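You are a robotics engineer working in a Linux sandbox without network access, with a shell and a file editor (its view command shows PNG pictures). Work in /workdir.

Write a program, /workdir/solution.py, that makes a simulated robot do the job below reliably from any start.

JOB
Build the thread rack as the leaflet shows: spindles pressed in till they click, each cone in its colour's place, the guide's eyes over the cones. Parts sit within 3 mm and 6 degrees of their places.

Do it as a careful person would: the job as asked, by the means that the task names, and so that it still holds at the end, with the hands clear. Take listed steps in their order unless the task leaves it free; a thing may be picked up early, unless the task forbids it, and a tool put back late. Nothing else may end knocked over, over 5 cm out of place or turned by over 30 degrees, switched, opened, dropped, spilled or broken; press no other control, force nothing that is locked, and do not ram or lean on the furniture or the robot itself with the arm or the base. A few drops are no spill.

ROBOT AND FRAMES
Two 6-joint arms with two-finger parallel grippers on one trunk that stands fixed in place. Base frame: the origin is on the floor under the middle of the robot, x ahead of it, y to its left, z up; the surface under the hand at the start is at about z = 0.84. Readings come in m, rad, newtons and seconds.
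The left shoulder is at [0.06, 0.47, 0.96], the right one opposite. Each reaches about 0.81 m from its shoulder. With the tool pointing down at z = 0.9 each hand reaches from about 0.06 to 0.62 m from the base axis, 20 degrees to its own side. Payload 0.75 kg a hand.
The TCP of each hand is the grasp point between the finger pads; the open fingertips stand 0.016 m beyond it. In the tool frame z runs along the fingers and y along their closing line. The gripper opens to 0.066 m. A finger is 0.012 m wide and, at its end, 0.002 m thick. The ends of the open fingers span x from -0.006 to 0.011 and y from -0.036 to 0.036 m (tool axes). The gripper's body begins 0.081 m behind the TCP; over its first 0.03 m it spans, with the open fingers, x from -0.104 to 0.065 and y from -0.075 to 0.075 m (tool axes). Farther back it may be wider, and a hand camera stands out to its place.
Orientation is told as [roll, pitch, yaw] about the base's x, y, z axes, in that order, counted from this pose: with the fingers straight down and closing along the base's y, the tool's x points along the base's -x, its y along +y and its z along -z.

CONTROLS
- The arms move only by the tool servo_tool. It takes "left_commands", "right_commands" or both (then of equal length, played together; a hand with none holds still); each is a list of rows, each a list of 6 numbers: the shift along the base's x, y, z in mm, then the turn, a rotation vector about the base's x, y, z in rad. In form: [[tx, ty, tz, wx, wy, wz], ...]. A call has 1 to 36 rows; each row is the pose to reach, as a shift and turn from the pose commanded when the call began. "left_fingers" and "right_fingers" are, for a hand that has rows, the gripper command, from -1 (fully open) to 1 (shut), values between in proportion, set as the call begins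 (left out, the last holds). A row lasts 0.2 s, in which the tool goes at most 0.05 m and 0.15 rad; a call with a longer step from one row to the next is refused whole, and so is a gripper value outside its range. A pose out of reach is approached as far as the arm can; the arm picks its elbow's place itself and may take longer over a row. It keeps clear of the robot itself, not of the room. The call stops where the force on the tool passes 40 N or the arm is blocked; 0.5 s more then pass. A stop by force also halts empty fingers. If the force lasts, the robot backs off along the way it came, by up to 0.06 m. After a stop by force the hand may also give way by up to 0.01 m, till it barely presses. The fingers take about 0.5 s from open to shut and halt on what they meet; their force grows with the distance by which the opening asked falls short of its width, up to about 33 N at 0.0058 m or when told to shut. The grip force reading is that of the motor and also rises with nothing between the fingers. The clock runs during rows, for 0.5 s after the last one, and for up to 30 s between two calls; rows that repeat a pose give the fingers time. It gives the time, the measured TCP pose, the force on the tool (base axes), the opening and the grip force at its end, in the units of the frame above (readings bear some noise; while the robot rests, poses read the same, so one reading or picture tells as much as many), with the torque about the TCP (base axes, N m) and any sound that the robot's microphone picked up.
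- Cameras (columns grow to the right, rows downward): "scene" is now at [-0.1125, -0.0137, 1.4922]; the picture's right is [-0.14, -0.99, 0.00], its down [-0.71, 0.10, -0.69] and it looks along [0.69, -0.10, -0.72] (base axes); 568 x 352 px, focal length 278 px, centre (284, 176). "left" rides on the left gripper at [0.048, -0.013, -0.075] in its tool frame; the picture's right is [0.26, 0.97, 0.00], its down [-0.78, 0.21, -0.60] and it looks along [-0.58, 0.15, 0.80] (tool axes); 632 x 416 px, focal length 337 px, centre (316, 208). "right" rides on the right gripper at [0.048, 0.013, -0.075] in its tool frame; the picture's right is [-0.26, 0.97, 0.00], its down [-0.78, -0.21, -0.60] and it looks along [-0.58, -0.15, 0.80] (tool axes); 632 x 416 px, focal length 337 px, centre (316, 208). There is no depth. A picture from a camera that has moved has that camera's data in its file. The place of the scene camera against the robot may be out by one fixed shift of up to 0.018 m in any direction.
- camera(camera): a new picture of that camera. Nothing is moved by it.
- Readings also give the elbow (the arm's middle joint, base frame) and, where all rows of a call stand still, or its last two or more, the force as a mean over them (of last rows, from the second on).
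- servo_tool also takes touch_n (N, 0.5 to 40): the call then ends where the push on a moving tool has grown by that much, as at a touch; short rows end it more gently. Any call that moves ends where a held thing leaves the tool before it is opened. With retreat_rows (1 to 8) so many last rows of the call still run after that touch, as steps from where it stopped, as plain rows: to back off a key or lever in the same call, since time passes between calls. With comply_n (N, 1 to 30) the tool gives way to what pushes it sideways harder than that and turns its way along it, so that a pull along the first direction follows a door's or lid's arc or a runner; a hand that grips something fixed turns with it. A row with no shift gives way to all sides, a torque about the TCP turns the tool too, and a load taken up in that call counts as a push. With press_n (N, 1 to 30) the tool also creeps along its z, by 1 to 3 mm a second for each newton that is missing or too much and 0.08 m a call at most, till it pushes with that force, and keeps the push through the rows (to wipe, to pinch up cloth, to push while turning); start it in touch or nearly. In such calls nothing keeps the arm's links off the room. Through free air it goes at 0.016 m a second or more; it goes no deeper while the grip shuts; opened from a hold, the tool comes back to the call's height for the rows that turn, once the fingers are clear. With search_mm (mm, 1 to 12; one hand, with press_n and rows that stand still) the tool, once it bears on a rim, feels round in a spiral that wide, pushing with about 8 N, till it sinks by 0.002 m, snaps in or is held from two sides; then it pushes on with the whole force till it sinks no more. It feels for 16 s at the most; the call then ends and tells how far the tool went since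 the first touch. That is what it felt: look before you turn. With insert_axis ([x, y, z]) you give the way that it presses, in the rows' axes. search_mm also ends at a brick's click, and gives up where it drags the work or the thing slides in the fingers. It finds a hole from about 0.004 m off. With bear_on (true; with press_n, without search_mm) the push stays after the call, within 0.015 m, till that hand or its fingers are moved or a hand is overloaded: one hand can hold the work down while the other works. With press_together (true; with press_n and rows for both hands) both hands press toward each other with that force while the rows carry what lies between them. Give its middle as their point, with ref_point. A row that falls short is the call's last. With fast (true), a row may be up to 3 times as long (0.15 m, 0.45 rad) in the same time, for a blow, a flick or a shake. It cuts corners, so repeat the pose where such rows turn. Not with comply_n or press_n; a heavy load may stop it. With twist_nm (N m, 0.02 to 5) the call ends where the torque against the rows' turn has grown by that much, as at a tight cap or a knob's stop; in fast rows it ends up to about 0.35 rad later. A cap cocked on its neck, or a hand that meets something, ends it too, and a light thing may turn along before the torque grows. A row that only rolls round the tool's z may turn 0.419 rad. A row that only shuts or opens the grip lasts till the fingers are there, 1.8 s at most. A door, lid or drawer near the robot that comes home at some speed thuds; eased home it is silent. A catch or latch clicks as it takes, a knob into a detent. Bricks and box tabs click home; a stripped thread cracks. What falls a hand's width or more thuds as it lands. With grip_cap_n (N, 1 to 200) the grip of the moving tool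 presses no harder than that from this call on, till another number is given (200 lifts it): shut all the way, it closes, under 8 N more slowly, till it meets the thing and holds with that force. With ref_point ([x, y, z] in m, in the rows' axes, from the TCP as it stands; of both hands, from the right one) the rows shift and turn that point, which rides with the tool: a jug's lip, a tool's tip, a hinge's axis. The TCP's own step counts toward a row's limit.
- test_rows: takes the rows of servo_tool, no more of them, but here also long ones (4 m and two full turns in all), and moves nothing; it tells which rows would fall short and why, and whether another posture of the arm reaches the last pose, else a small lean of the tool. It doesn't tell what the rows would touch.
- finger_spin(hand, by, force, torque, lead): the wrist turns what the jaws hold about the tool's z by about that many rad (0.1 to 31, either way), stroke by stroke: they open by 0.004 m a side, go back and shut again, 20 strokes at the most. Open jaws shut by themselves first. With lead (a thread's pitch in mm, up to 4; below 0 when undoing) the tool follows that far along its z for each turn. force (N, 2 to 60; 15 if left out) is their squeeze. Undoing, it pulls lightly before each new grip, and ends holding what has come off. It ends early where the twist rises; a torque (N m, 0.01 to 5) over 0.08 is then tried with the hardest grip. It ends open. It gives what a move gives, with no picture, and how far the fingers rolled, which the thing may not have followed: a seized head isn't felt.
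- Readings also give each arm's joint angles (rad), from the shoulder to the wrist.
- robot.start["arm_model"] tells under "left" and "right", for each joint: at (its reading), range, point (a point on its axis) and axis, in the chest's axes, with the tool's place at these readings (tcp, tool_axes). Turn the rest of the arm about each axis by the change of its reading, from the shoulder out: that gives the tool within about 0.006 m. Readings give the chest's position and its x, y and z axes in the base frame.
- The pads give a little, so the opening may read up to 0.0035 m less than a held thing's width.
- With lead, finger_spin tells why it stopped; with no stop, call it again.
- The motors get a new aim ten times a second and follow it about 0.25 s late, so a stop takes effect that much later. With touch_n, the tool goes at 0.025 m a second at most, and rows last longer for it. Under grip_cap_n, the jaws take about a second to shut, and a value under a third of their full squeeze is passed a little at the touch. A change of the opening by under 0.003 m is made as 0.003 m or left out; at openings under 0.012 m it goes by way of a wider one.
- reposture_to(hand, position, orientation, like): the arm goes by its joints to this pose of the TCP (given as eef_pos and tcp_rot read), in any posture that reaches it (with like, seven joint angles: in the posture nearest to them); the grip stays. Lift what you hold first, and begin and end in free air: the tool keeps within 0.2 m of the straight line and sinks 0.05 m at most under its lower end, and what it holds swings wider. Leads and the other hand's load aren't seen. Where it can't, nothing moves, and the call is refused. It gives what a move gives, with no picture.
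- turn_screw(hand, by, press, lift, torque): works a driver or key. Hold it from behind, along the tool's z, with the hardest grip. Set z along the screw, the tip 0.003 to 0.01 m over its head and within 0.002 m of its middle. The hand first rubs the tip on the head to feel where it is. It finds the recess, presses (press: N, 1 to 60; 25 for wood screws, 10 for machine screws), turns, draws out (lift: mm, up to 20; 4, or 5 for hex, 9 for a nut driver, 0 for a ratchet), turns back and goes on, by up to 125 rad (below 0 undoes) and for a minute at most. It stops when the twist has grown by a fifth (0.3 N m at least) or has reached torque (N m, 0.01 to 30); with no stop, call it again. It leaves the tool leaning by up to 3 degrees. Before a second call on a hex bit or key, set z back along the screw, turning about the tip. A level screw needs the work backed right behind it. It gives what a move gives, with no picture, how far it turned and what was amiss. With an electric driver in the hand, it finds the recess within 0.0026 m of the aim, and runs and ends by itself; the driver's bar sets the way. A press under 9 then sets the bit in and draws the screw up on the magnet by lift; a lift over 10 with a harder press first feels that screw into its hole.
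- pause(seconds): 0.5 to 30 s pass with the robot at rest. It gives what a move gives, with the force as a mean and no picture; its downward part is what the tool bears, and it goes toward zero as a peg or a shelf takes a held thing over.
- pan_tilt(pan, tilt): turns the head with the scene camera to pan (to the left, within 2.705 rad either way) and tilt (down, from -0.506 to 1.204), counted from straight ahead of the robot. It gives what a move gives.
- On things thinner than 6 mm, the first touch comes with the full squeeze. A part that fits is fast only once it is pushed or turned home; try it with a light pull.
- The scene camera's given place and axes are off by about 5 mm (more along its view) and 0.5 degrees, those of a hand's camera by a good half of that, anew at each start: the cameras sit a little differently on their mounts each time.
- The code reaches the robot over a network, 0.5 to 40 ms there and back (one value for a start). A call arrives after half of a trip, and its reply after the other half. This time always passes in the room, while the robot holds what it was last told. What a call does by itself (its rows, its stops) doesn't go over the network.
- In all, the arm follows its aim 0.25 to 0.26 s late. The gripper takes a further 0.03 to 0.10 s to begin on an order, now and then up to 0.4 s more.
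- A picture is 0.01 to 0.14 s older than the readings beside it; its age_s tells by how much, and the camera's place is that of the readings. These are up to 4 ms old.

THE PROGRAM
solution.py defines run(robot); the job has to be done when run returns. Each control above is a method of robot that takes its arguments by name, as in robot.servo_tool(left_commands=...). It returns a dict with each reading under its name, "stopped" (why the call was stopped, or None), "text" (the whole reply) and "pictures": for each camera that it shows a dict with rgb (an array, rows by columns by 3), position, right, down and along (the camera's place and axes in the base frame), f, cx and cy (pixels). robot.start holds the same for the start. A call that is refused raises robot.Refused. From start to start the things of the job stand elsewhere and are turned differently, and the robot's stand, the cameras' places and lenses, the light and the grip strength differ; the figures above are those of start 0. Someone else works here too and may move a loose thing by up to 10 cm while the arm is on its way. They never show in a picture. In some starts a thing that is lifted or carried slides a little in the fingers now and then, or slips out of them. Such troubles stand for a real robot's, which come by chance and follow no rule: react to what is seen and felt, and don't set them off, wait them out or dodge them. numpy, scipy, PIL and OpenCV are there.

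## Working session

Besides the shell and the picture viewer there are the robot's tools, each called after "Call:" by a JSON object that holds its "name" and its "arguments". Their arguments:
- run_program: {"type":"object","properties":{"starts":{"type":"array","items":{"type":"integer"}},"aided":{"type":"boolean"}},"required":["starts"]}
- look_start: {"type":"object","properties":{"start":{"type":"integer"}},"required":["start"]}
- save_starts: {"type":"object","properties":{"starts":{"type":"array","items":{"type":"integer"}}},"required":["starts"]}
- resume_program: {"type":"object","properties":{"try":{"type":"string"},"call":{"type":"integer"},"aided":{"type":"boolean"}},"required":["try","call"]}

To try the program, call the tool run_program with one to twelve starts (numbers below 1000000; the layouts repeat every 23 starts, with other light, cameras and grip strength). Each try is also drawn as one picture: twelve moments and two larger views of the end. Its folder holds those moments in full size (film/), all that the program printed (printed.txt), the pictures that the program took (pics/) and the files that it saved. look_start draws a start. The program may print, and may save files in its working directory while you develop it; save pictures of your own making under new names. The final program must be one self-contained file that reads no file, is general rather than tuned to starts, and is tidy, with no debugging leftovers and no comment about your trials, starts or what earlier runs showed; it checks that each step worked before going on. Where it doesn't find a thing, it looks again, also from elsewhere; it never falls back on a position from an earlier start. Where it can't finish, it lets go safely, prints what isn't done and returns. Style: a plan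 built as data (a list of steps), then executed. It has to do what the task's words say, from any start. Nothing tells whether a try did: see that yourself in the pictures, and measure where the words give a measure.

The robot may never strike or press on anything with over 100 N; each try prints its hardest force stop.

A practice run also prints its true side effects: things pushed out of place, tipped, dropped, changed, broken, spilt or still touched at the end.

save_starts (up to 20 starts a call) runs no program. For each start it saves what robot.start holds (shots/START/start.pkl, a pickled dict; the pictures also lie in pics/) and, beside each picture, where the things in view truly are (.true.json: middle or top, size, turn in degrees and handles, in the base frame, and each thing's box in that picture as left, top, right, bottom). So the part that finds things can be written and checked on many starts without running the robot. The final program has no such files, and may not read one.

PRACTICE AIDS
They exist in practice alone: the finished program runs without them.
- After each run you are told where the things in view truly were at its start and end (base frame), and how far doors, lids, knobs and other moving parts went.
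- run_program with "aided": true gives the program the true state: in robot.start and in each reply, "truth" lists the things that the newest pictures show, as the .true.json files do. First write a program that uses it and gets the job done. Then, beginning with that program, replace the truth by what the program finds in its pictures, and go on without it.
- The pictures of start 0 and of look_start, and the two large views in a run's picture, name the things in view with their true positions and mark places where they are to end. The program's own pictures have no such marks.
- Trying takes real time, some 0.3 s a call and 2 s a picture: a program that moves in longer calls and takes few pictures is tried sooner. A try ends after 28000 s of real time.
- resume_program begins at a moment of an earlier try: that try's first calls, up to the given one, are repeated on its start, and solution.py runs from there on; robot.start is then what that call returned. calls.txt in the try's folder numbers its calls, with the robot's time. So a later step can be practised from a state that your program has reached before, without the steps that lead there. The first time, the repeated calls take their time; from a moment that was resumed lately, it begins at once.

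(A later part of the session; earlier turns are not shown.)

```bash
cd /workdir; cat src/c_kit.py src/d_belief.py
```

```text
# ---------------------------------------------------------------------------
# The kit. Each shape has its origin in the middle of its foot.
# ---------------------------------------------------------------------------
TABLE = 0.84
BOARD_TOP = TABLE + 11 * MM
BOARD_HALF = np.array([150, 360]) * MM
TABLE_AREA = np.array([[-210, -600], [280, 600]]) * MM
STAND_PLACES = [(-95, 180), (0, 180), (95, 180)]
MAST_BLOCK_PLACE = (50, 325)
BASE_TOP = 18
HOLE_PLACES = {"left": (-22, 85), "middle": (-22, 0), "right": (-22, -85)}
SOCKET_PLACE = (42, 0)


def round_shape(solids, rims):
    return Shape(solids, [circle(z, r) for z, r in rims], solids)


def make_base():
    slab = (-60, 60, -125, 125, 0, BASE_TOP)
    x = SOCKET_PLACE[0]
    socket = (x - 13.7, x + 13.7, -13.7, 13.7, BASE_TOP, 44)
    edges = block_edges(*slab) + block_edges(*socket) + rectangle(x - 6.6, x + 6.6, -6.6, 6.6, 44)
    return Shape([block(*slab), block(*socket)], edges + [circle(BASE_TOP, 5.35, at) for at in HOLE_PLACES.values()])


def make_guide():
    hub, bar = (-10.7, 10.7, -10.7, 10.7, 0, 21.7), (-4.5, 4.5, -91.3, 91.3, 0.5, 11.5)
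    solids, edges = [block(*hub), block(*bar)], block_edges(*hub) + block_edges(*bar)
    for _, y in HOLE_PLACES.values():
        solids += [Frustum(1.5, 8.4, 4.5, 8.4, 5, (-64, y)), block(-56, -4.5, y - 1.3, y + 1.3, 1.7, 4.3)]
        edges += [circle(3, 8.9, (-64, y)), circle(3, 4.6, (-64, y))]
    return Shape(solids, edges)


BOARD = Shape([block(-150, 150, -360, 360, -11, 0)], rectangle(-148.3, 148.3, -358.3, 358.3, 0))
TABLE_TOP = Shape([block(-225, 470, -610, 610, -100, -11)])
STAND = round_shape([Frustum(0, 13.9, 19.5, 13.9)], [(0, 13.9), (19.5, 13.9)])
MAST_BLOCK = Shape([block(-20, 20, -20, 20, 0, 29.5)], block_edges(-20, 20, -20, 20, 0, 29.5))
LEAFLET = Shape([block(-60, 60, -170, 170, 0, 280)])
BASE = make_base()
GUIDE = make_guide()
SPINDLE = round_shape([Frustum(0, 5, 84, 5), Frustum(84, 5, 90, 3.4)], [(0, 5), (84, 5), (90, 3.4)])
PAD = round_shape([Frustum(0, 27.9, 9, 27.9, 5.6)], [(0, 27.9), (9, 27.9), (9, 5.6), (0, 5.6)])
HOLDER = round_shape([Frustum(0, 18.9, 36, 14.5, 5.55)], [(0, 18.9), (36, 14.5), (36, 5.55), (0, 5.55)])
CONE = round_shape([Frustum(0, 23.5, 9.5, 22.4), Frustum(9.5, 27.7, 97, 19), Frustum(97, 10.3, 106, 9.5, 6.9)],
                   [(0, 23.5), (9.5, 27.7), (97, 19), (97, 10.3), (106, 9.5), (106, 6.9), (0, 20.9)])
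MAST = Shape([block(-6, 6, -6, 6, 0, 196), block(-4.5, 4.5, -4.5, 4.5, 196, 200)],
             block_edges(-6, 6, -6, 6, 0, 196) + rectangle(-4.5, 4.5, -4.5, 4.5, 200))

# ---------------------------------------------------------------------------
# The robot's build
# ---------------------------------------------------------------------------
SIDES = {"left": 1, "right": -1}
SHOULDER = np.array([0.06, 0.47, 0.96])
UPPER_ARM, FOREARM, HAND = np.array([0.06, 0.0, 0.3]), 0.3, 0.1997
WRIST_TO_TOOL = rot(Y, math.pi / 2)
LOWEST = np.array([-2.0, -1.5, 0.42, -2.97, 0.14, -2.97])
HIGHEST = np.array([2.0, 1.15, 2.7, 2.97, 2.1, 2.97])
WIDEST = 66 * MM
CAMERA_AXES = np.array([[-0.2562, 0.9666, 0], [-0.7758, -0.2056, -0.5965], [-0.5766, -0.1528, 0.8026]]).T


def make_finger(side):
    """One finger in the tool's axes, with the gripper shut."""
    def mirrored(points):
        return [(x, side * y, z) for x, y, z in points]

    a, b, inner, lower, outer = mirrored([(9.54, 0.32, 16.35), (-0.56, -0.05, 15.44), (18.75, 5.7, -35),
                                          (-18.54, 4.93, -35), (20.12, 21.91, -35)])
    blade = [a, b, inner, lower, outer] + mirrored([(-0.5, 1.5, 15.4), (-18.5, 21.9, -35)])
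    root = mirrored((x, y, z) for x, z in ((19, -35), (27.5, -45), (28.8, -52), (24, -59), (-18.5, -35), (-24, -59))
                    for y in (1.6 - 0.1 * z, 7 - 0.43 * z))
    slide = mirrored(itertools.product((-22, 20), (3, 34), (-59, -83)))
    return Shape([Hull(blade), Hull(root), Hull(slide)], [segment(a, b, 6), segment(b, lower), segment(a, outer)])


FINGERS = {side: make_finger(side) for side in (1, -1)}
PALM = Shape([block(-30, 26, -75, 75, -111, -83), block(-30, 30, -30, 30, -175, -111),
              Hull([(x, y, z) for y in (-23, 23) for x, z in ((-102, -95), (-112, -117), (-100, -135), (-70, -150),
                                                               (-30, -150), (-30, -111))])])
CAMERA_CASES = {side: Shape([block(26, 67, -side * 27, -side * 2, -102, -74)]) for side in (1, -1)}
LIMB_SHARES = np.array([0, 0.3, 0.55, 0.8, 1, 1.2, 1.35, 1.5, 1.65, 1.78, 1.9, 2, 2.2])
LIMB_WEIGHTS = np.clip(1 - np.abs(LIMB_SHARES[:, None] - np.arange(4)), 0, 1)
LIMB_BALLS = [Shape([Ball(r)]) for r in (90, 60, 60, 65, 70, 55, 40, 40, 45, 55, 55, 50, 45)]


def camera_mount(side):
    """Where a hand's camera is meant to sit, in the tool's axes."""
    mirror = np.diag([1, -side, 1])
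    axes = Rotation.from_matrix(mirror @ CAMERA_AXES @ np.diag([-side, 1, 1])).as_matrix()
    return pose((0.048, -side * 0.013, -0.075), axes)


def links(shoulder, q):
    """For joint angles (..., 6): the tool's pose, the joints' axes, and shoulder, elbow, wrist and TCP."""
    q = np.asarray(q, float)
    upper = rot(Z, q[..., 0]) @ rot(Y, q[..., 1])
    fore = upper @ rot(Y, q[..., 2] - math.pi / 2) @ rot(X, q[..., 3])
    hand = fore @ rot(Y, q[..., 4]) @ rot(X, q[..., 5])
    elbow = shoulder + upper @ UPPER_ARM
    wrist = elbow + fore[..., X] * FOREARM
    tool = np.zeros(q.shape[:-1] + (4, 4))
    tool[..., :3, :3], tool[..., :3, 3], tool[..., 3, 3] = hand @ WRIST_TO_TOOL, wrist + hand[..., X] * HAND, 1
    zero = np.zeros_like(elbow)
    axes = np.stack([zero + UP, upper[..., Y], upper[..., Y], fore[..., X], fore[..., Y], hand[..., X]], -2)
    return tool, axes, np.stack([zero + shoulder, elbow, wrist, tool[..., :3, 3]], -2)


def joint_angles(shoulder, tool):
    """Joint angles for tool poses (..., 4, 4), elbow up; a pose out of reach gets a straight arm."""
    wrist = tool[..., :3, 3] - HAND * tool[..., :3, Z] - shoulder
    upper, crook, span = norm(UPPER_ARM), math.atan2(UPPER_ARM[X], UPPER_ARM[Z]), norm(wrist)
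    bend = np.arccos(np.clip((span ** 2 - upper ** 2 - FOREARM ** 2) / (2 * upper * FOREARM), -1, 1))
    rise = np.arcsin(wrist[..., Z] / span) + np.arctan2(FOREARM * np.sin(bend), upper + FOREARM * np.cos(bend))
    waist = np.arctan2(wrist[..., Y], wrist[..., X])
    m = np.swapaxes(rot(Z, waist) @ rot(Y, bend - rise), -1, -2) @ tool[..., :3, :3] @ WRIST_TO_TOOL.T
    return np.stack([waist, math.pi / 2 - crook - rise, bend + crook, np.arctan2(m[..., 1, 0], -m[..., 2, 0]),
                     np.arccos(np.clip(m[..., 0, 0], -1, 1)), np.arctan2(m[..., 0, 1], m[..., 0, 2])], -1)


def joint_twists(shoulder, q):
    """Shift (of the origin) and turn that one radian of each joint gives: (..., 6 joints, 6)."""
    _, axes, points = links(shoulder, q)
    return np.concatenate([np.cross(points[..., [0, 0, 1, 2, 2, 2], :], axes), axes], -1)


def weight_torques(shoulder, q):
    """Torque of the arm's own weight about each joint, in N m."""
    tool, _, points = links(shoulder, q)
    middles = np.stack([0.32 * points[..., 0, :] + 0.68 * points[..., 1, :], points[..., 1:3, :].mean(-2),
                        tool[..., :3, :] @ np.array([-0.008, 0, -0.11, 1])], -2)
    carried = np.array([[0, 0, 0], [1, 1, 1], [0, 1, 1], [0, 0, 1], [0, 0, 1], [0, 0, 1]]) * [7.8, 7.4, 6.4]
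    twists, moments = joint_twists(shoulder, q), carried @ middles
    return twists[..., 4] * moments[..., X] - twists[..., 3] * moments[..., Y] - twists[..., Z] * carried.sum(1)


def joint_room(q):
    """How far the joint nearest to its limit is from it."""
    return np.minimum(q - LOWEST, HIGHEST - q).min(-1)


def grip_axes(azimuth, tilt):
    """The tool's axes with level fingers and the camera on top, leaning from straight down by tilt."""
    return rot(Z, azimuth) @ rot(Y, -tilt) @ np.diag([1.0, -1.0, -1.0])


# ---------------------------------------------------------------------------
# What is believed of where things, hands and cameras are: one Kalman filter
# ---------------------------------------------------------------------------
def doubts(shift, spin):
    """Six standard deviations from millimetres and degrees, each given as one number or three."""
    return np.r_[np.broadcast_to(shift, 3) * MM, np.broadcast_to(spin, 3) * DEG]


class Belief:
    def __init__(self):
        self.value, self.cov = np.zeros(0), np.zeros((0, 0))

    def add(self, deviations):
        part = slice(len(self.value), len(self.value) + len(deviations))
        self.value, self.cov = np.pad(self.value, (0, len(deviations))), np.pad(self.cov, (0, len(deviations)))
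        self.cov[part, part] = np.diag(np.square(deviations))
        return part

    def fade(self, part, keep, cov):
        """Keeps only a share of what is known of a part; the rest gives way to cov."""
        self.value[part] *= keep
        self.cov[part, :] *= keep
        self.cov[:, part] *= keep
        self.cov[part, part] += (1 - keep ** 2) * cov


class Body:
    """Something whose pose is an offset from its parent's, with a correction that the belief holds."""

    def __init__(self, belief, name, shape=None, rim=-0.1 * MM):
        self.belief, self.name, self.shape, self.rim = belief, name, shape, rim
        self.part = belief.add(np.zeros(6))
        self.parent, self.offset = None, None

    @property
    def pose(self):
        own = self.offset @ small_move(self.belief.value[self.part])
        return self.parent.pose @ own if self.parent else own

    @property
    def middle(self):
        return apply(self.pose, self.shape.middle)

    def sway(self):
        """How the body shifts and turns with each number of the belief."""
        out = self.parent.sway() if self.parent else np.zeros((6, len(self.belief.value)))
        out[:, self.part] += adjoint(self.pose)
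        return out

    def spread(self, deviations, about):
        axes = np.eye(6) if about is None else adjoint(inverse(self.pose) @ about)
        return axes * np.square(deviations) @ axes.T

    def put(self, where, deviations, parent=None, about=None):
        """Begins anew with this pose, doubted along and about the axes of the pose `about` (or its own)."""
        self.parent, self.offset = parent, inverse(parent.pose) @ where if parent else where
        self.belief.value[self.part] = 0
        self.belief.fade(self.part, 0, self.spread(deviations, about))

    def loosen(self, deviations, about=None):
        self.belief.cov[self.part, self.part] += self.spread(deviations, about)

    def doubt(self, point, other=None):
        """Covariance of a point of this body, alone or against another body."""
        rates = adjoint(pose(-point))[:3] @ (self.sway() - (other.sway() if other else 0))
        return rates @ self.belief.cov @ rates.T
```

```bash
cd /workdir; cat src/e_vision.py src/f_arm.py
```

```text
# ---------------------------------------------------------------------------
# Seeing: the edges of the shapes are fitted to the edges in a picture
# ---------------------------------------------------------------------------
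GAMMA = 2.2
DIRECTIONS = 12


@dataclasses.dataclass(frozen=True)
class Tint:
    """A colour as logarithms of red to green, blue to green, and brightness to that of the mat."""
    mean: tuple
    spread: tuple


MAT_TINT = Tint((-0.28, 0.01, 0.0), (0.08, 0.08, 9.0))


def vivid(image):
    grey = image.mean(2, keepdims=True)
    return grey + 1.5 * (image - grey)


@dataclasses.dataclass
class Trace:
    """The part of a body's contour that a camera should see, in the body's own axes."""
    points: np.ndarray
    directions: np.ndarray
    weights: np.ndarray


class View:
    """One picture and the camera that took it."""

    def __init__(self, picture, camera, arm):
        self.camera, self.arm, self.focal, self.sights = camera, arm, picture["f"], {}
        self.centre = np.array([picture["cx"], picture["cy"]]) - 0.5
        self.rgb = np.asarray(picture["rgb"], np.float32)
        self.size = np.array(self.rgb.shape[1::-1])
        self.light = cv2.GaussianBlur(vivid((self.rgb / 255) ** GAMMA), (0, 0), 0.6)

    def project(self, points):
        local = apply(inverse(self.camera.pose), points)
        return self.centre + self.focal * local[..., :2] / np.maximum(local[..., 2:], 1e-3)

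    def shows(self, pixels):
        return ((pixels > 4) & (pixels < self.size - 5)).all(-1)

    def point_at(self, pixels, height):
        """Where the rays of these pixels meet a level plane."""
        eye = self.camera.pose
        rays = (np.asarray(pixels) - self.centre) / self.focal @ eye[:3, :2].T + eye[:3, Z]
        return eye[:3, 3] + rays * (height - eye[Z, 3]) / np.minimum(rays[..., Z:], -1e-3)

    def rates(self, points):
        """Pixels of some points, their depth, and how the pixels move with a shift and turn of the points."""
        eye = self.camera.pose
        local = apply(inverse(eye), points)
        depth = np.maximum(local[:, Z:], 1e-3)
        slopes = local[:, :2] / depth
        by_shift = (eye[:3, :2].T - slopes[..., None] * eye[:3, Z]) * (self.focal / depth)[..., None]
        by_turn = np.cross(points[:, None], by_shift)
        return self.centre + self.focal * slopes, depth[:, 0], np.concatenate([by_shift, by_turn], -1)

    def lay_out(self, trace, where):
        """Pixels, their normals, depths and rates for a trace at a pose."""
        pixels, depth, rates = self.rates(apply(where, trace.points))
        along = unit(np.einsum("nij,nj->ni", rates[..., :3], trace.directions @ where[:3, :3].T))
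        return pixels, np.c_[-along[:, 1], along[:, 0]], depth, rates

    def trace(self, shape, where, blockers):
        """Works out which edges of a shape show; blockers are (shape, pose, margin)."""
        eye = self.camera.pose[:3, 3]
        points, directions, lines = shape.contour(apply(inverse(where), eye))
        pixels, normals, depth, _ = self.lay_out(Trace(points, directions, None), where)
        shown = np.flatnonzero(self.shows(pixels) & (depth > 0.02))
        for other, place, margin in [(shape, where, -0.05 * MM)] + blockers:
            if len(shown):
                back = inverse(place)
                shown = shown[~other.hides(apply(back @ where, points[shown]), apply(back, eye), margin)]
        shown = shown[np.unique(np.c_[lines[shown], pixels[shown] // 2], axis=0, return_index=True)[1]]
        pixels, normals, lines = pixels[shown], normals[shown], lines[shown]
        apart = pixels[:, None] - pixels
        blurred_together = ((norm(apart) < 12) & (np.abs((apart * normals[:, None]).sum(-1)) < 2.5)
                            & (lines[:, None] != lines) & (np.abs(normals @ normals.T) > 0.9)).any(1)
        weights = np.minimum(1, 5 / np.bincount(lines)[lines]) * np.where(blurred_together, 0.15, 1)
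        return Trace(points[shown], directions[shown], weights)

    def nearest_edges(self, pixels, normals, reach):
        """For each point, the offset of the likeliest edge along its normal, and how clear that edge is."""
        half = int(max(3, 2.5 * reach)) * 2 + 2
        steps = np.arange(-half, half + 1) / 2
        sideways = np.c_[normals[:, 1], -normals[:, 0]]
        profile = 0
        for aside in (-1, 0, 1):
            grid = ((pixels + aside * sideways)[:, None] + steps[:, None] * normals[:, None]).astype(np.float32)
            profile = profile + cv2.remap(self.light, grid, None, cv2.INTER_CUBIC, borderMode=cv2.BORDER_REPLICATE) / 3
        slope = norm(profile[:, 2:] - profile[:, :-2])
        before, here, after, steps = slope[:, :-2], slope[:, 1:-1], slope[:, 2:], steps[2:-2]
        level = np.maximum(profile[:, 2:-2].mean(-1), 0.004)
        strength = here * 255 / GAMMA * level ** (1 / GAMMA - 1)
        score = np.where((here >= before) & (here > after), strength / (strength + 12), 0)
        best = np.arange(len(pixels)), (score * np.exp(-0.5 * (steps / reach) ** 2)).argmax(1)
        bend = np.minimum(before[best] - 2 * here[best] + after[best], -1e-9)
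        offsets = steps[best[1]] + 0.5 * np.clip(0.5 * (before[best] - after[best]) / bend, -0.5, 0.5)
        return offsets, (score[best] > 0) * strength[best] ** 2 / (strength[best] ** 2 + 36)

    def support(self, trace, where):
        """The share of a trace that lies on edges of the picture."""
        if len(trace.points) == 0:
            return 0.0
        offsets, clear = self.nearest_edges(*self.lay_out(trace, where)[:2], 1.5)
        return float(np.mean(np.minimum(1, 1.5 * clear) * np.exp(-0.5 * (offsets / 0.8) ** 2)))

    def edge_maps(self):
        """How much each pixel looks like an edge, for each direction of the edge's normal."""
        image = cv2.GaussianBlur(vivid(self.rgb), (0, 0), 1.0)
        dx, dy = cv2.Sobel(image, -1, 1, 0) / 8, cv2.Sobel(image, -1, 0, 1) / 8
        xx, xy, yy = (dx * dx).sum(2), (dx * dy).sum(2), (dy * dy).sum(2)
        angles = np.arange(DIRECTIONS, dtype=np.float32)[:, None, None] * math.pi / DIRECTIONS
        slopes = np.sqrt(np.abs((xx + yy) / 2 + (xx - yy) / 2 * np.cos(2 * angles) + xy * np.sin(2 * angles)))
        excess = np.maximum(slopes - np.roll(slopes, DIRECTIONS // 2, 0), 0)
        return excess / (excess + 3)

    def slide(self, pixels, normals, reach, slack=0):
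        """Slides a contour over the picture: the best few (score, shift) within reach."""
        rim = reach + slack
        total, chosen = 0, np.unique(np.linspace(0, len(pixels) - 1, 90).astype(int))
        kinds = np.round(np.arctan2(normals[:, 1], normals[:, 0]) * DIRECTIONS / math.pi).astype(int) % DIRECTIONS
        for pixel, kind in zip(pixels[chosen], kinds[chosen]):
            window = cv2.getRectSubPix(self.edge_maps[kind], (2 * rim + 1,) * 2, tuple(pixel))
            total = total + (cv2.dilate(window, np.ones((2 * slack + 1,) * 2)) if slack else window)
        total = cv2.GaussianBlur(total / len(chosen), (0, 0), 0.5 + slack / 2)
        total -= np.median(total)
        rows, columns = np.nonzero(total == cv2.dilate(total, np.ones((5, 5))))
        return [(float(total[rows[i], columns[i]]), np.array([columns[i], rows[i]]) - rim)
                for i in np.argsort(-total[rows, columns])[:4]]

    def tints(self):
        red, green, blue = np.moveaxis(np.log(cv2.GaussianBlur(self.rgb, (0, 0), 0.8) + 8), 2, 0)
        tints = np.dstack([red - green, blue - green, (red + green + blue) / 3])
        mat = norm((tints - MAT_TINT.mean) / MAT_TINT.spread) < 1.5
        tints[..., 2] -= np.median(tints[mat, 2]) if mat.mean() > 0.02 else np.percentile(tints[..., 2], 90) - 1
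        return tints

    def likeness(self, tint, rows=slice(None), columns=slice(None)):
        return np.exp(-0.5 * (((self.tints[rows, columns] - tint.mean) / tint.spread) ** 2).sum(-1)).astype(np.float32)

    def tinted(self, kind, where):
        """How well the picture's colours suit a thing of this kind at this pose."""
        core = np.vstack([0.6 * s.corners + 0.4 * s.corners.mean(0) for s in kind.shape.solids[kind.coloured]])
        pixels = self.project(apply(where, core))
        columns, rows = pixels[self.shows(pixels)].round().astype(int).T
        return float(self.likeness(kind.tint, rows, columns).sum() / len(pixels))

    def sees(self, body):
        support, count = self.sights.get(body, (0, 0))
        return support > 0.4 and count >= 15

    def misses(self, body):
        support, count = self.sights.get(body, (0, 0))
        return support < 0.4 and count >= 30


def rough_shifts(view, traces):
    """Finds roughly where each body's contour lies, so that the shifts of all agree with the belief."""
    belief, eye_sway = view.camera.belief, view.camera.sway()
    entries = []
    for body, trace in traces.items():
        if len(trace.points) < 12 or body.shape is BOARD:
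            continue
        pixels, normals, _, rates = view.lay_out(trace, body.pose)
        sway, middle = body.sway() - eye_sway, rates.mean(0)
        cov = sway @ belief.cov @ sway.T
        doubt = math.sqrt(np.trace(middle @ cov @ middle.T))
        warp = math.sqrt(np.einsum("nij,jk,nik->", rates - middle, cov, rates - middle) / len(rates))
        peaks = view.slide(pixels, normals, int(np.clip(3 * doubt + 3, 6, 80)), int(min(warp / 1.5, 4)))
        worth = 40 * min(1.0, len(pixels) / 40)
        entries.append((body, middle @ sway, 1.5 + warp / 2, [(worth * (s - 0.12), at) for s, at in peaks]))
    if not entries:
        return {}
    entries.sort(key=lambda entry: -entry[3][0][0])
    rates = np.vstack([entry[1] for entry in entries])
    cov = rates @ belief.cov @ rates.T + np.diag(np.repeat([entry[2] ** 2 for entry in entries], 2))
    beam = [(0.0, {})]
    for i, entry in enumerate(entries):
        beam += [(gain + worth, {**shifts, i: at}) for gain, shifts in beam for worth, at in entry[3] if worth > 0]

        def cost(guess):
            rows = [2 * k + axis for k in guess[1] for axis in (0, 1)]
            shifts = np.ravel(list(guess[1].values()))
            return shifts @ np.linalg.solve(cov[np.ix_(rows, rows)], shifts) / 2 - guess[0]

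        beam = sorted(beam, key=cost)[:8]
    return {entries[i][0]: at for i, at in beam[0][1].items()}


def fit_edges(view, tracer, bodies, shifts):
    """Moves the belief till the bodies' edges lie on the picture's; returns the information gained."""
    belief = view.camera.belief
    before, count = belief.value.copy(), len(belief.value)
    for stage, reach in enumerate((None, 4, 3, 2, 1.5, 1.2, 1, 1)):
        if stage in (0, 1, 4):
            traces = tracer(bodies)
        information, pull, eye_sway = np.zeros((count, count)), np.zeros(count), view.camera.sway()
        for body, trace in traces.items():
            if len(trace.points) < 4 or (reach is None and body not in shifts):
                continue
            pixels, normals, depth, rates = view.lay_out(trace, body.pose)
            if reach is None:
                offsets, weights = normals @ shifts[body], np.full(len(pixels), 1.5 / len(pixels))
            else:
                offsets, clear = view.nearest_edges(pixels, normals, reach)
                noise = (0.4 * reach) ** 2 + (0.3 * MM * view.focal / depth) ** 2
                weights = trace.weights * clear / (1 + (offsets / (0.5 * reach)) ** 2) / noise
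            rows, sway = np.einsum("ni,nij->nj", normals, rates), body.sway() - eye_sway
            information += sway.T @ (rows.T * weights @ rows) @ sway
            pull += sway.T @ (rows.T @ (weights * offsets))
        gain = np.linalg.solve(np.eye(count) + belief.cov @ information, belief.cov)
        belief.value = before + gain @ (pull + information @ (belief.value - before))
    return (gain + gain.T) / 2


def observe(view, bodies, blockers, fresh=()):
    """Refines the belief from one picture, in which the fresh bodies have just been found.
    Returns (support, points in view) for each body."""
    belief = view.camera.belief

    def tracer(chosen):
        placed = [(body, (body.shape, body.pose, body.rim)) for body in bodies]
        return {body: view.trace(body.shape, body.pose, blockers + [b for other, b in placed if other is not body])
                for body in chosen}

    before = belief.value.copy()
    shifts = rough_shifts(view, tracer([body for body in bodies if body not in fresh]))
    shifts.update({body: np.zeros(2) for body in fresh})
    chosen = [body for body in bodies if body in shifts or body.shape is BOARD]
    for _ in range(2):
        belief.value = before.copy()
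        cov = fit_edges(view, tracer, chosen, shifts)
        sights = {body: (view.support(trace, body.pose), len(trace.points)) for body, trace in tracer(bodies).items()}
        agreeing = [body for body in bodies if sights[body][0] > 0.25 and sights[body][1] >= 6]
        if set(agreeing) == set(chosen):
            break
        chosen = agreeing
    belief.cov = cov
    return sights


# ---------------------------------------------------------------------------
# An arm: its calibration, and moves that allow for the softness and friction of its joints
# ---------------------------------------------------------------------------
class Trouble(Exception):
    """A step did not go as meant."""


JOINT_SIGNS = {"left": np.array([-1, 1, 1, -1, 1, -1]), "right": np.ones(6)}
JOINT_OFFSET_DOUBT = np.full(6, 0.025)
JOINT_SAG_DOUBT = np.array([0, 0.004, 0.005, 0.03, 0.03, 0.03])
JOINT_PLAY_DOUBT = np.array([0, 0, 0, 0.008, 0.008, 0.008])
NEARBY_DOUBT = doubts(0.7, 0.25)
SAG = np.array([0, 0.0036, 0.0036, 0.008, 0.008, 0.0])
FRICTION = np.array([0.005, 0.004, 0.004, 0.005, 0.005, 0.005])
LOAD_FRICTION = np.array([0, 0.0018, 0.0018, 0, 0, 0])


class Arm(Body):
    """Its pose is where the tool truly is; q are the joint angles as read."""

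    def __init__(self, robot, belief, name):
        super().__init__(belief, name)
        self.robot, self.side = robot, SIDES[name]
        self.shoulder = SHOULDER * [1, self.side, 1]
        self.errors = belief.add(np.r_[JOINT_OFFSET_DOUBT, JOINT_SAG_DOUBT, JOINT_PLAY_DOUBT])
        belief.fade(self.part, 0, np.diag(NEARBY_DOUBT ** 2))
        self.fingers = {side: Body(belief, "finger", FINGERS[side], 1.0 * MM) for side in (1, -1)}
        self.q = self.aim = self.held = self.partner = None
        self.extra_lead = np.zeros((2, 6))
        self.read(robot.start)
        self.camera = Body(belief, name)
        self.camera.put(self.pose @ camera_mount(self.side), doubts((2, 2, 3.5), 0.35), self)

    # -- calibration --
    def error_terms(self, q):
        load = weight_torques(self.shoulder, q)
        return np.stack([np.ones_like(load), load, np.tanh(load / 0.05)], -2)

    def bend(self, q):
        return (self.error_terms(q) * self.belief.value[self.errors].reshape(3, 6)).sum(-2)

    def tool(self, q):
        return links(self.shoulder, q + self.bend(q))[0] @ small_move(self.belief.value[self.part])

    def angles_for(self, poses):
        true = joint_angles(self.shoulder, np.asarray(poses) @ inverse(small_move(self.belief.value[self.part])))
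        return true - self.bend(true - self.bend(true))

    @property
    def pose(self):
        key = (self.q.tobytes(), self.belief.value[self.part.start:self.errors.stop].tobytes())
        if key != getattr(self, "pose_key", None):
            self.pose_key, self.known_pose = key, self.tool(self.q)
        return self.known_pose

    def sway(self):
        out = np.zeros((6, len(self.belief.value)))
        twists = joint_twists(self.shoulder, self.q + self.bend(self.q))
        out[:, self.errors] = np.tile(twists.T, 3) * self.error_terms(self.q).ravel()
        out[:, self.part] = adjoint(self.pose)
        return out

    def read(self, reply):
        """Takes over the readings of a reply."""
        rotation = Rotation.from_euler("xyz", reply[self.name + "_tcp_rot"]).as_matrix() @ TOOL_DOWN
        q = joint_angles(self.shoulder, pose(reply[self.name + "_eef_pos"], rotation))
        if self.q is not None:
            self.belief.fade(self.part, math.exp(-norm(q - self.q) / 0.8 - 0.003), np.diag(NEARBY_DOUBT ** 2))
        self.q, self.width = q, reply[self.name + "_gripper_width"]
        self.force, self.squeeze = np.array(reply[self.name + "_force"]), reply[self.name + "_finger_force"]
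        for side, finger in self.fingers.items():
            finger.put(self.pose @ pose((0, side * self.width / 2, 0)), doubts((0.1, 0.3, 0.1), 0.2), self)

    def solids(self, q=None, width=None):
        """(shape, pose) of the palm, the camera's case, the limbs and, last, the two fingers."""
        q, width = self.q if q is None else q, self.width if width is None else width
        tool, _, points = links(self.shoulder, q + self.bend(q))
        return ([(PALM, tool), (CAMERA_CASES[self.side], tool)]
                + [(ball, pose(at)) for ball, at in zip(LIMB_BALLS, LIMB_WEIGHTS @ points)]
                + [(FINGERS[side], tool @ pose((0, side * width / 2, 0))) for side in (1, -1)])

    # -- moves --
    def take_reply(self, reply):
        self.read(reply)
        self.partner.read(reply)
        return reply

    def lead(self, q, way):
        """How far a joint's aim must lie beyond q for it to stay (way 0) or to move (way 1 or -1)."""
        load = weight_torques(self.shoulder, q)
        extra = self.extra_lead[0] * (1 + way) / 2 + self.extra_lead[1] * (1 - way) / 2
        return -SAG * load + way * (FRICTION + LOAD_FRICTION * np.abs(load)) + extra

    def reset_aim(self):
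        """Makes the aim known again after a call that left it open. The tool must be in free air."""
        aim = self.q + self.lead(self.q, 0)
        tool = links(self.shoulder, aim)[0]
        angles = Rotation.from_matrix(tool[:3, :3] @ TOOL_DOWN).as_euler("xyz")
        self.take_reply(self.robot.reposture_to(
            hand=self.name, position=tool[:3, 3].tolist(), orientation=angles.tolist(),
            like=np.insert(aim * JOINT_SIGNS[self.name], 2, 0).tolist()))
        self.aim = tool

    def send(self, aims, opening=None, **options):
        """Plays tool poses as rows, in as many calls as they need. Returns the last reply."""
        poses = [self.aim]
        for aim in aims:
            step = gap(poses[-1], aim)
            poses += between(poses[-1], aim, int(max(norm(step[:3]) / 0.048, norm(step[3:]) / 0.125)) + 1)
        if opening is not None:
            options[self.name + "_fingers"] = float(np.clip(1 - 2 * opening / WIDEST, -1, 1))
        poses.pop(0)
        while poses:
            rows = np.array([gap(self.aim, p) for p in poses[:36]]) * [1000, 1000, 1000, 1, 1, 1]
            rows = rows[:np.argmax(np.r_[norm(rows[:, 3:]) > 1.6, True])]
            reply = self.take_reply(self.robot.servo_tool(**{self.name + "_commands": rows.tolist()}, **options))
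            if reply["stopped"]:
                self.aim = links(self.shoulder, self.q)[0]
                raise Trouble(f"the {self.name} arm was stopped: {reply['stopped']}")
            self.aim, poses = poses[len(rows) - 1], poses[len(rows):]
        return reply

    def follow(self, path, opening=None):
        """Goes through closely spaced joint angles without looking at the readings on the way."""
        path = np.asarray(path)
        ways = np.tanh(np.diff(path, axis=0, prepend=[self.q]) / 0.002)
        return self.send(links(self.shoulder, path + self.lead(path, ways))[0], opening)

    def nudge(self, q):
        """One short move to q; what the joints fall short of it goes into the lead of the next."""
        start, wanted = self.q, q - self.q
        way = np.where(np.abs(wanted) > [0.0004, 0.0004, 0.0006, 0.002, 0.0015, 0.003], np.sign(wanted), 0)
        reply = self.send([links(self.shoulder, q + self.lead(q, way))[0]])
        stuck = np.abs(self.q - start) < 0.3 * np.abs(wanted)
        shortfall = np.clip((q - self.q) * 0.8 + stuck * way * 0.001, -0.006, 0.006)
        self.extra_lead = np.clip(self.extra_lead + np.array([way > 0, way < 0]) * shortfall, -0.015, 0.015)
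        return reply

    def settle(self, goal, within, tries=8):
        """Nudges till the tool is within this distance of a pose."""
        for _ in range(tries):
            miss = gap(self.pose, goal)
            if norm(miss[:3]) < within and norm(miss[3:]) < 0.004 + within / 0.15:
                return True
            self.nudge(self.angles_for(goal))
        return False

    def glide(self, start, goal, step):
        """Moves the tool along a straight line in short, corrected steps. False if something holds it up."""
        way = goal[:3, 3] - start[:3, 3]
        for target in between(start, goal, int(norm(way) / step) + 1):
            for _ in range(3):
                self.nudge(self.angles_for(target))
                miss = target[:3, 3] - self.pose[:3, 3]
                if norm(miss) < 1.5 * MM:
                    break
            if miss @ unit(way) > 2.5 * MM:
                self.extra_lead[:] = 0
                return False
        return True

    def set_fingers(self, opening):
        self.send([self.aim] * 4, opening)
```

```bash
cd /workdir; cat src/g_cell.py src/h_lookout.py
```

```text
# ---------------------------------------------------------------------------
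# The work cell: what stands where, and how the arms get about in it
# ---------------------------------------------------------------------------
TRAVEL_ROOM = 22 * MM
PARKED = np.array([0.3, -0.5, 1.65])


class Thing(Body):
    def __init__(self, belief, name, kind):
        super().__init__(belief, name, kind.shape)
        self.kind, self.confirmed = kind, False


@functools.cache
def hand_skin(side, width):
    """Points all over a hand whose fingers stand this many millimetres apart."""
    finger = np.vstack([s.skin(spacing * MM) for s, spacing in zip(FINGERS[1].solids, (5, 11, 14))])
    finger[:, Y] += width * MM / 2
    body = [s.skin(14 * MM) for s in PALM.solids + CAMERA_CASES[side].solids]
    return np.vstack([finger, finger * [1, -1, 1], *body])


def clearance(arm, q, width, obstacles, load=None):
    """Least distance from the obstacles for each set of joint angles; load is (shape, pose in the tool)."""
    q = np.atleast_2d(q)
    tools, _, joints = links(arm.shoulder, q + arm.bend(q))
    skin = hand_skin(arm.side, round(width / MM))
    margins = np.minimum(0.07 * norm(skin[:, [X, Z]] - [0.004, 0.016]), 0.008)
    if load:
        skin = np.vstack([skin, apply(load[1], load[0].skin)])
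        margins = np.pad(margins, (0, len(skin) - len(margins)))
    hand = skin @ np.swapaxes(tools[:, :3, :3], 1, 2) + tools[:, None, :3, 3]
    room = norm(hand[:, ::8, :2] - arm.shoulder[:2]).min(1) - 0.12
    limb_radii = np.array([ball.solids[0].r for ball in LIMB_BALLS[2:]]) + 0.008
    for points, sizes in ((hand, margins), (LIMB_WEIGHTS[2:] @ joints, limb_radii)):
        low, high = points.min(1), points.max(1)
        for shape, where in obstacles:
            corners, rim = apply(where, shape.corners), 0.03 + sizes.max()
            box = corners.min(0) - rim, corners.max(0) + rim
            near = np.flatnonzero(((high > box[0]) & (low < box[1])).all(1))
            i, k = np.nonzero(((points[near] > box[0]) & (points[near] < box[1])).all(2))
            if len(i):
                np.minimum.at(room, near[i], shape.distance(apply(inverse(where), points[near[i], k])) - sizes[k])
    return np.minimum(room, 0.03)


def joint_path(arm, corners):
    """Joint angles, a row apart, along straight legs, slow at both ends."""
    fine = np.vstack([corners[:1]] + [np.linspace(a, b, 41)[1:] for a, b in zip(corners, corners[1:])])
    places = links(arm.shoulder, fine)[0][:, :3, 3]
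    reach, spin = (0.026, 0.09) if arm.held else (0.034, 0.115)
    rows = np.maximum(norm(np.diff(places, axis=0)) / reach, norm(np.diff(fine, axis=0)) / spin)
    rows = np.r_[0, np.cumsum(rows + 1e-9)]
    ramp = np.arange(1, int(rows[-1]) + 5)
    pace = np.cumsum(np.minimum(1, np.minimum(ramp, ramp[::-1]) / 4))
    return np.array([np.interp(pace / pace[-1] * rows[-1], rows, joint) for joint in fine.T]).T


class Cell:
    def __init__(self, robot):
        self.robot, self.belief = robot, Belief()
        self.arms = [Arm(robot, self.belief, name) for name in SIDES]
        self.arms[0].partner, self.arms[1].partner = self.arms[::-1]
        self.things, self.furniture = [], [(TABLE_TOP, pose((0.4, 0, BOARD_TOP)))]
        self.board = self.add("board", Kind(BOARD))
        self.dice = np.random.default_rng(0)

    def add(self, name, kind):
        self.things.append(Thing(self.belief, name, kind))
        return self.things[-1]

    @property
    def located(self):
        return [thing for thing in self.things if thing.offset is not None]

    def obstacles(self, *without):
        return self.furniture + [(thing.shape, thing.pose) for thing in self.located if thing not in without]

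    def detours(self, arm, start, goal):
        """Sets of joint angles to pass through on a way, the plainest first."""
        def raised(q, height):
            return np.clip(arm.angles_for(lifted(arm.tool(q), height)), LOWEST, HIGHEST)

        def drawn_back(q, angle):
            return np.clip(q + [0, -angle, 0.6 * angle, 0, 0, 0], LOWEST, HIGHEST)

        yield []
        for height in (0.03, 0.07, 0.12, 0.2):
            yield [raised((start + goal) / 2, height)]
            yield [raised(start, height), raised(goal, height)]
            yield [drawn_back(start, 3 * height), drawn_back(goal, 3 * height)]
        for _ in range(60):
            vias = [drawn_back(raised(q, self.dice.uniform(0, 0.1)), self.dice.uniform(0, 0.8)) for q in (start, goal)]
            yield [np.clip(q + self.dice.normal(0, 0.12, 6), LOWEST, HIGHEST) for q in vias]

    def route(self, arm, goal, width):
        """A path with room to spare all the way, or None."""
        obstacles = self.obstacles(arm.held) + arm.partner.solids()
        load = arm.held and (arm.held.shape, inverse(arm.pose) @ arm.held.pose)
        ends = clearance(arm, [arm.q, goal], width, obstacles, load)
        if ends[1] < -1 * MM:
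            return None
        for vias in self.detours(arm, arm.q, goal):
            path = joint_path(arm, [arm.q, *vias, goal])
            places = links(arm.shoulder, np.vstack([arm.q, path]))[0][:, :3, 3]
            gone = np.cumsum(norm(np.diff(places, axis=0)))
            needed = np.minimum(TRAVEL_ROOM, np.minimum(ends[0] + 0.15 * gone, ends[1] + 0.15 * (gone[-1] - gone)))
            if (clearance(arm, path, width, obstacles, load) > needed - 2.5 * MM).all():
                return path
        return None

    def travel(self, arm, goal, opening=None):
        """Takes an arm to these joint angles, after the other arm has made way if need be."""
        width = max(arm.width, opening or 0)
        path = self.route(arm, goal, width)
        if path is None and not arm.partner.held and self.park(arm.partner):
            path = self.route(arm, goal, width)
        if path is None:
            raise Trouble(f"the {arm.name} arm has no free way")
        arm.follow(path, opening)

    def park(self, arm):
        """Draws an arm back to its own side. Tells whether it had to move."""
        goal = np.r_[PARKED * [arm.side, 1, 1], np.clip(arm.q[3], -0.6, 0.6), 1.0, arm.q[5]]
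        if norm(goal[:3] - arm.q[:3]) < 0.1:
            return False
        path = self.route(arm, np.clip(goal, LOWEST, HIGHEST), arm.width)
        if path is None:
            raise Trouble(f"the {arm.name} arm has no free way back")
        arm.follow(path)
        return True

    def make_way(self, arm, q, width):
        """Parks the other arm if it is idle and near where this one is about to work."""
        if not arm.partner.held and clearance(arm, q, width, arm.partner.solids()).min() < 20 * MM:
            self.park(arm.partner)


# ---------------------------------------------------------------------------
# Looking round the cell, and finding things in it
# ---------------------------------------------------------------------------
FOUND_RATINGS = (0.65, 0.45)
SEARCH_AREA = np.array([[0.2, -0.85], [0.8, 0.65]])


class Lookout(Cell):
    def __init__(self, robot):
        super().__init__(robot)
        self.head = Body(self.belief, "scene")
        self.fingers = [finger for arm in self.arms for finger in arm.fingers.values()]

    def blockers(self, view, *without):
        """All that may hide things in a view, as (shape, pose, margin)."""
        limbs = [(*solid, 8 * MM) for arm in self.arms if arm is not view.arm for solid in arm.solids()[:-2]]
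        return limbs + [(b.shape, b.pose, b.rim) for b in self.located + self.fingers if b not in without]

    def snapshot(self, arm):
        camera = arm.camera if arm else self.head
        picture = self.robot.camera(camera=camera.name)["pictures"][camera.name]
        if camera.offset is None:
            axes = Rotation.from_matrix(np.c_[picture["right"], picture["down"], picture["along"]]).as_matrix()
            camera.put(pose(picture["position"], axes), doubts(10, 0.5))
        return View(picture, camera, arm)

    def study(self, view, bodies, fresh=()):
        """Fits bodies to a picture; view.sights tells how well each was seen."""
        view.sights.update(observe(view, bodies, self.blockers(view, *bodies), fresh))
        for thing in self.located:
            thing.confirmed |= bool(view.arm) and view.sees(thing)

    def look(self, arm=None):
        """Takes a picture with a hand's camera or, with no arm, the head's, and brings the belief up to it."""
        view = self.snapshot(arm)
        self.study(view, self.located + (self.fingers if arm else []))
        for thing in self.located:
            if thing.parent is None and thing.kind.stances and view.misses(thing):
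                thing.offset = None
        self.seek(view)
        return view

    def vantage(self, arm, points, distances, steepness, obstacles):
        """Joint angles from which a hand's camera sees most of these points, at about this angle from above."""
        target, mount = points.mean(0), inverse(arm.pose) @ arm.camera.pose
        outward = heading(target - arm.shoulder)
        tools = []
        for distance, aside, tilt in itertools.product(distances, range(-75, 76, 15), range(5, 111, 10)):
            axes = grip_axes(outward + aside * DEG, tilt * DEG)
            tools.append(pose(target - axes @ apply(mount, unit([0, -0.22, 1]) * distance), axes))
        tools = np.array(tools)
        q = arm.angles_for(tools)
        tools, q = tools[joint_room(q) > 0.05], q[joint_room(q) > 0.05]
        eyes = tools @ mount
        sight = target - eyes[:, :3, 3]
        cost = (np.abs(np.arccos(-unit(sight)[:, Z]) - steepness) + 4 * np.abs(norm(sight) - distances[0])
                + 0.08 * norm(q - arm.q))
        best = np.argsort(cost)[:120]
        if len(best):
            best = best[clearance(arm, q[best], WIDEST, obstacles) > TRAVEL_ROOM - 2 * MM][:30]
        for i in best:
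            local = apply(inverse(eyes[i]), points)
            hidden = (np.abs(local[:, :2]) > local[:, 2:] * [0.88, 0.56]).any(1)
            for shape, where in obstacles + arm.solids(q[i], WIDEST)[-2:]:
                back = inverse(where)
                hidden |= shape.hides(apply(back, points), apply(back, eyes[i, :3, 3]), 0)
            cost[i] += 3 * hidden.mean()
        return q[min(best, key=cost.__getitem__)] if len(best) else None

    def inspect(self, arm, spot, steepness=0.2):
        """Looks at a spot with a hand's camera, if the hand can get there."""
        q = self.vantage(arm, np.atleast_2d(spot), (0.3, 0.24, 0.36), steepness, self.obstacles())
        if q is not None:
            self.travel(arm, q, WIDEST)
            self.look(arm)

    def find_board(self, view):
        """Locates the board by its mat."""
        xs, ys = (np.arange(*ends, 4 * MM) for ends in SEARCH_AREA.T)
        ground = np.dstack([*np.meshgrid(xs, ys, indexing="ij"), np.full((len(xs), len(ys)), BOARD_TOP)])
        mat = cv2.remap(view.likeness(MAT_TINT), view.project(ground).astype(np.float32), None, cv2.INTER_LINEAR) > 0.2
        labels, count = ndimage.label(ndimage.binary_opening(ndimage.binary_closing(mat, iterations=2), iterations=2))
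        for label in range(1, count + 1):
            centre, sides, angle = cv2.minAreaRect((ground[labels == label, :2] / MM).astype(np.float32))
            if norm(np.sort(sides) * MM - 2 * BOARD_HALF) < 0.06:
                yaw = wrap(angle * DEG + (sides[0] > sides[1]) * math.pi / 2, math.pi)
                where = pose([*np.array(centre) * MM, BOARD_TOP], rot(Z, yaw))
                self.board.put(where, doubts((50, 50, 0.2), (0.05, 0.05, 3)))
                return True
        return False

    def resting(self, shape, rotation, spot):
        """How a shape rests with its middle over a spot, and the doubts of that pose."""
        board = self.board.pose
        local = apply(inverse(board), [*spot[:2], 0])[:2]
        axis = np.argmax(np.abs(local) - BOARD_HALF)
        outside, outward = abs(local[axis]) - BOARD_HALF[axis], board[:3, axis] * np.sign(local[axis])
        corners = (shape.corners - shape.middle) @ rotation.T
        reach, height = -(corners @ outward).min(), BOARD_TOP if outside < 0 else TABLE
        if 0 < outside < reach - 2 * MM:
            tip = turn(np.cross(UP, outward) * math.atan2(BOARD_TOP - TABLE, reach + outside))
            rotation, corners = tip @ rotation, corners @ tip.T
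        where = pose([*spot[:2], height - corners[:, Z].min()] - rotation @ shape.middle, rotation)
        on_edge = -8 * MM < outside < reach + 6 * MM
        return where, doubts((8, 8, 4), (12, 12, 10)) if on_edge else doubts((8, 8, 0.3), (0.3, 0.3, 10))

    def seeds(self, view, kind):
        """Pixels at which a thing of this kind may be: they have its colour and nothing known explains them."""
        likeness = view.likeness(kind.tint)
        rows, columns = np.indices(likeness.shape)
        ground = view.point_at(np.dstack([columns, rows]), BOARD_TOP + kind.anchor[Z])
        local = apply(inverse(self.board.pose), ground)[..., :2]
        likeness *= ((local > kind.area[0]) & (local < kind.area[1])).all(2)
        rows, columns = np.nonzero(likeness > 0.05)
        for shape, where, margin in self.blockers(view, self.board):
            back = inverse(where)
            hidden = shape.hides(apply(back, ground[rows, columns]), apply(back, view.camera.pose[:3, 3]),
                                 margin + 2 * MM)
            likeness[rows[hidden], columns[hidden]] = 0
        radius = view.focal * kind.girth / 2 / (view.camera.pose[Z, 3] - BOARD_TOP)
        likeness = cv2.GaussianBlur(likeness, (0, 0), max(0.5 * radius, 0.8))
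        found = []
        while len(found) < 7 and likeness.max() > 0.15:
            found.append(np.unravel_index(likeness.argmax(), likeness.shape)[::-1])
            cv2.circle(likeness, tuple(map(int, found[-1])), int(2 * radius + 4), 0, -1)
        return found

    def guesses(self, view, kind):
        """(rating, pose, doubts) for a thing of this kind at each seed, the best first."""
        shape, found = kind.shape, []
        own_fingers = [(*solid, 1 * MM) for solid in view.arm.solids()[-2:]] if view.arm else []

        def placed(pixel, rotation):
            height = BOARD_TOP + kind.anchor[Z]
            for _ in range(2):
                middle = view.point_at(pixel, height) + rotation @ (shape.middle - kind.anchor)
                where, deviations = self.resting(shape, rotation, middle)
                height = apply(where, kind.anchor)[Z]
            return where, deviations

        for seed in self.seeds(view, kind):
            rated = []
            for rotation in kind.stances:
                where, _ = placed(seed, rotation)
                pixels, normals, depth, _ = view.lay_out(view.trace(shape, where, own_fingers), where)
                if len(pixels) >= 12:
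                    score, shift = view.slide(pixels, normals, int(0.7 * view.focal * shape.size / depth.mean()) + 2)[0]
                    where, deviations = placed(seed + shift, rotation)
                    rated.append((score * kind.plausibility(view, where), where, deviations))
            found += sorted(rated, key=lambda guess: -guess[0])[:3]
        return sorted(found, key=lambda guess: -guess[0])

    def try_guess(self, view, thing, where, deviations):
        """Fits a thing from a guessed pose and rates the fit; the belief is left as it was."""
        value, cov, blockers = self.belief.value.copy(), self.belief.cov.copy(), self.blockers(view)
        self.belief.cov[:] = 0
        thing.put(where, deviations, about=pose(apply(where, thing.shape.middle)))
        support, count = observe(view, [thing], blockers, [thing])[thing]
        where, thing.offset = thing.pose, None
        self.belief.value, self.belief.cov = value, cov
        return support * thing.kind.plausibility(view, where) * min(1, count / 25), where

    def seek(self, view):
        """Seeks all lost things in a picture, first the plain ones, which may hide part of the others."""
        kinds = dict.fromkeys(thing.kind for thing in self.things if thing.kind.stances)
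        for needed, kind in itertools.product(FOUND_RATINGS, kinds):
            missing = [thing for thing in self.things if thing.kind is kind and thing.offset is None]
            if not missing:
                continue
            tried = [(*self.try_guess(view, missing[0], where, deviations), deviations)
                     for _, where, deviations in self.guesses(view, kind)[:2 * len(missing) + 3]]
            for rating, where, deviations in sorted(tried, key=lambda guess: -guess[0]):
                skin = apply(where, kind.shape.skin)
                overlap = min(t.shape.distance(apply(inverse(t.pose), skin)).min() for t in self.located)
                if missing and rating > needed and overlap > -8 * MM:
                    thing = missing.pop(0)
                    thing.put(where, deviations * [4, 4, 1, 1, 1, 1], about=pose(apply(where, kind.shape.middle)))
                    thing.confirmed = False
                    self.study(view, [thing], [thing])
```

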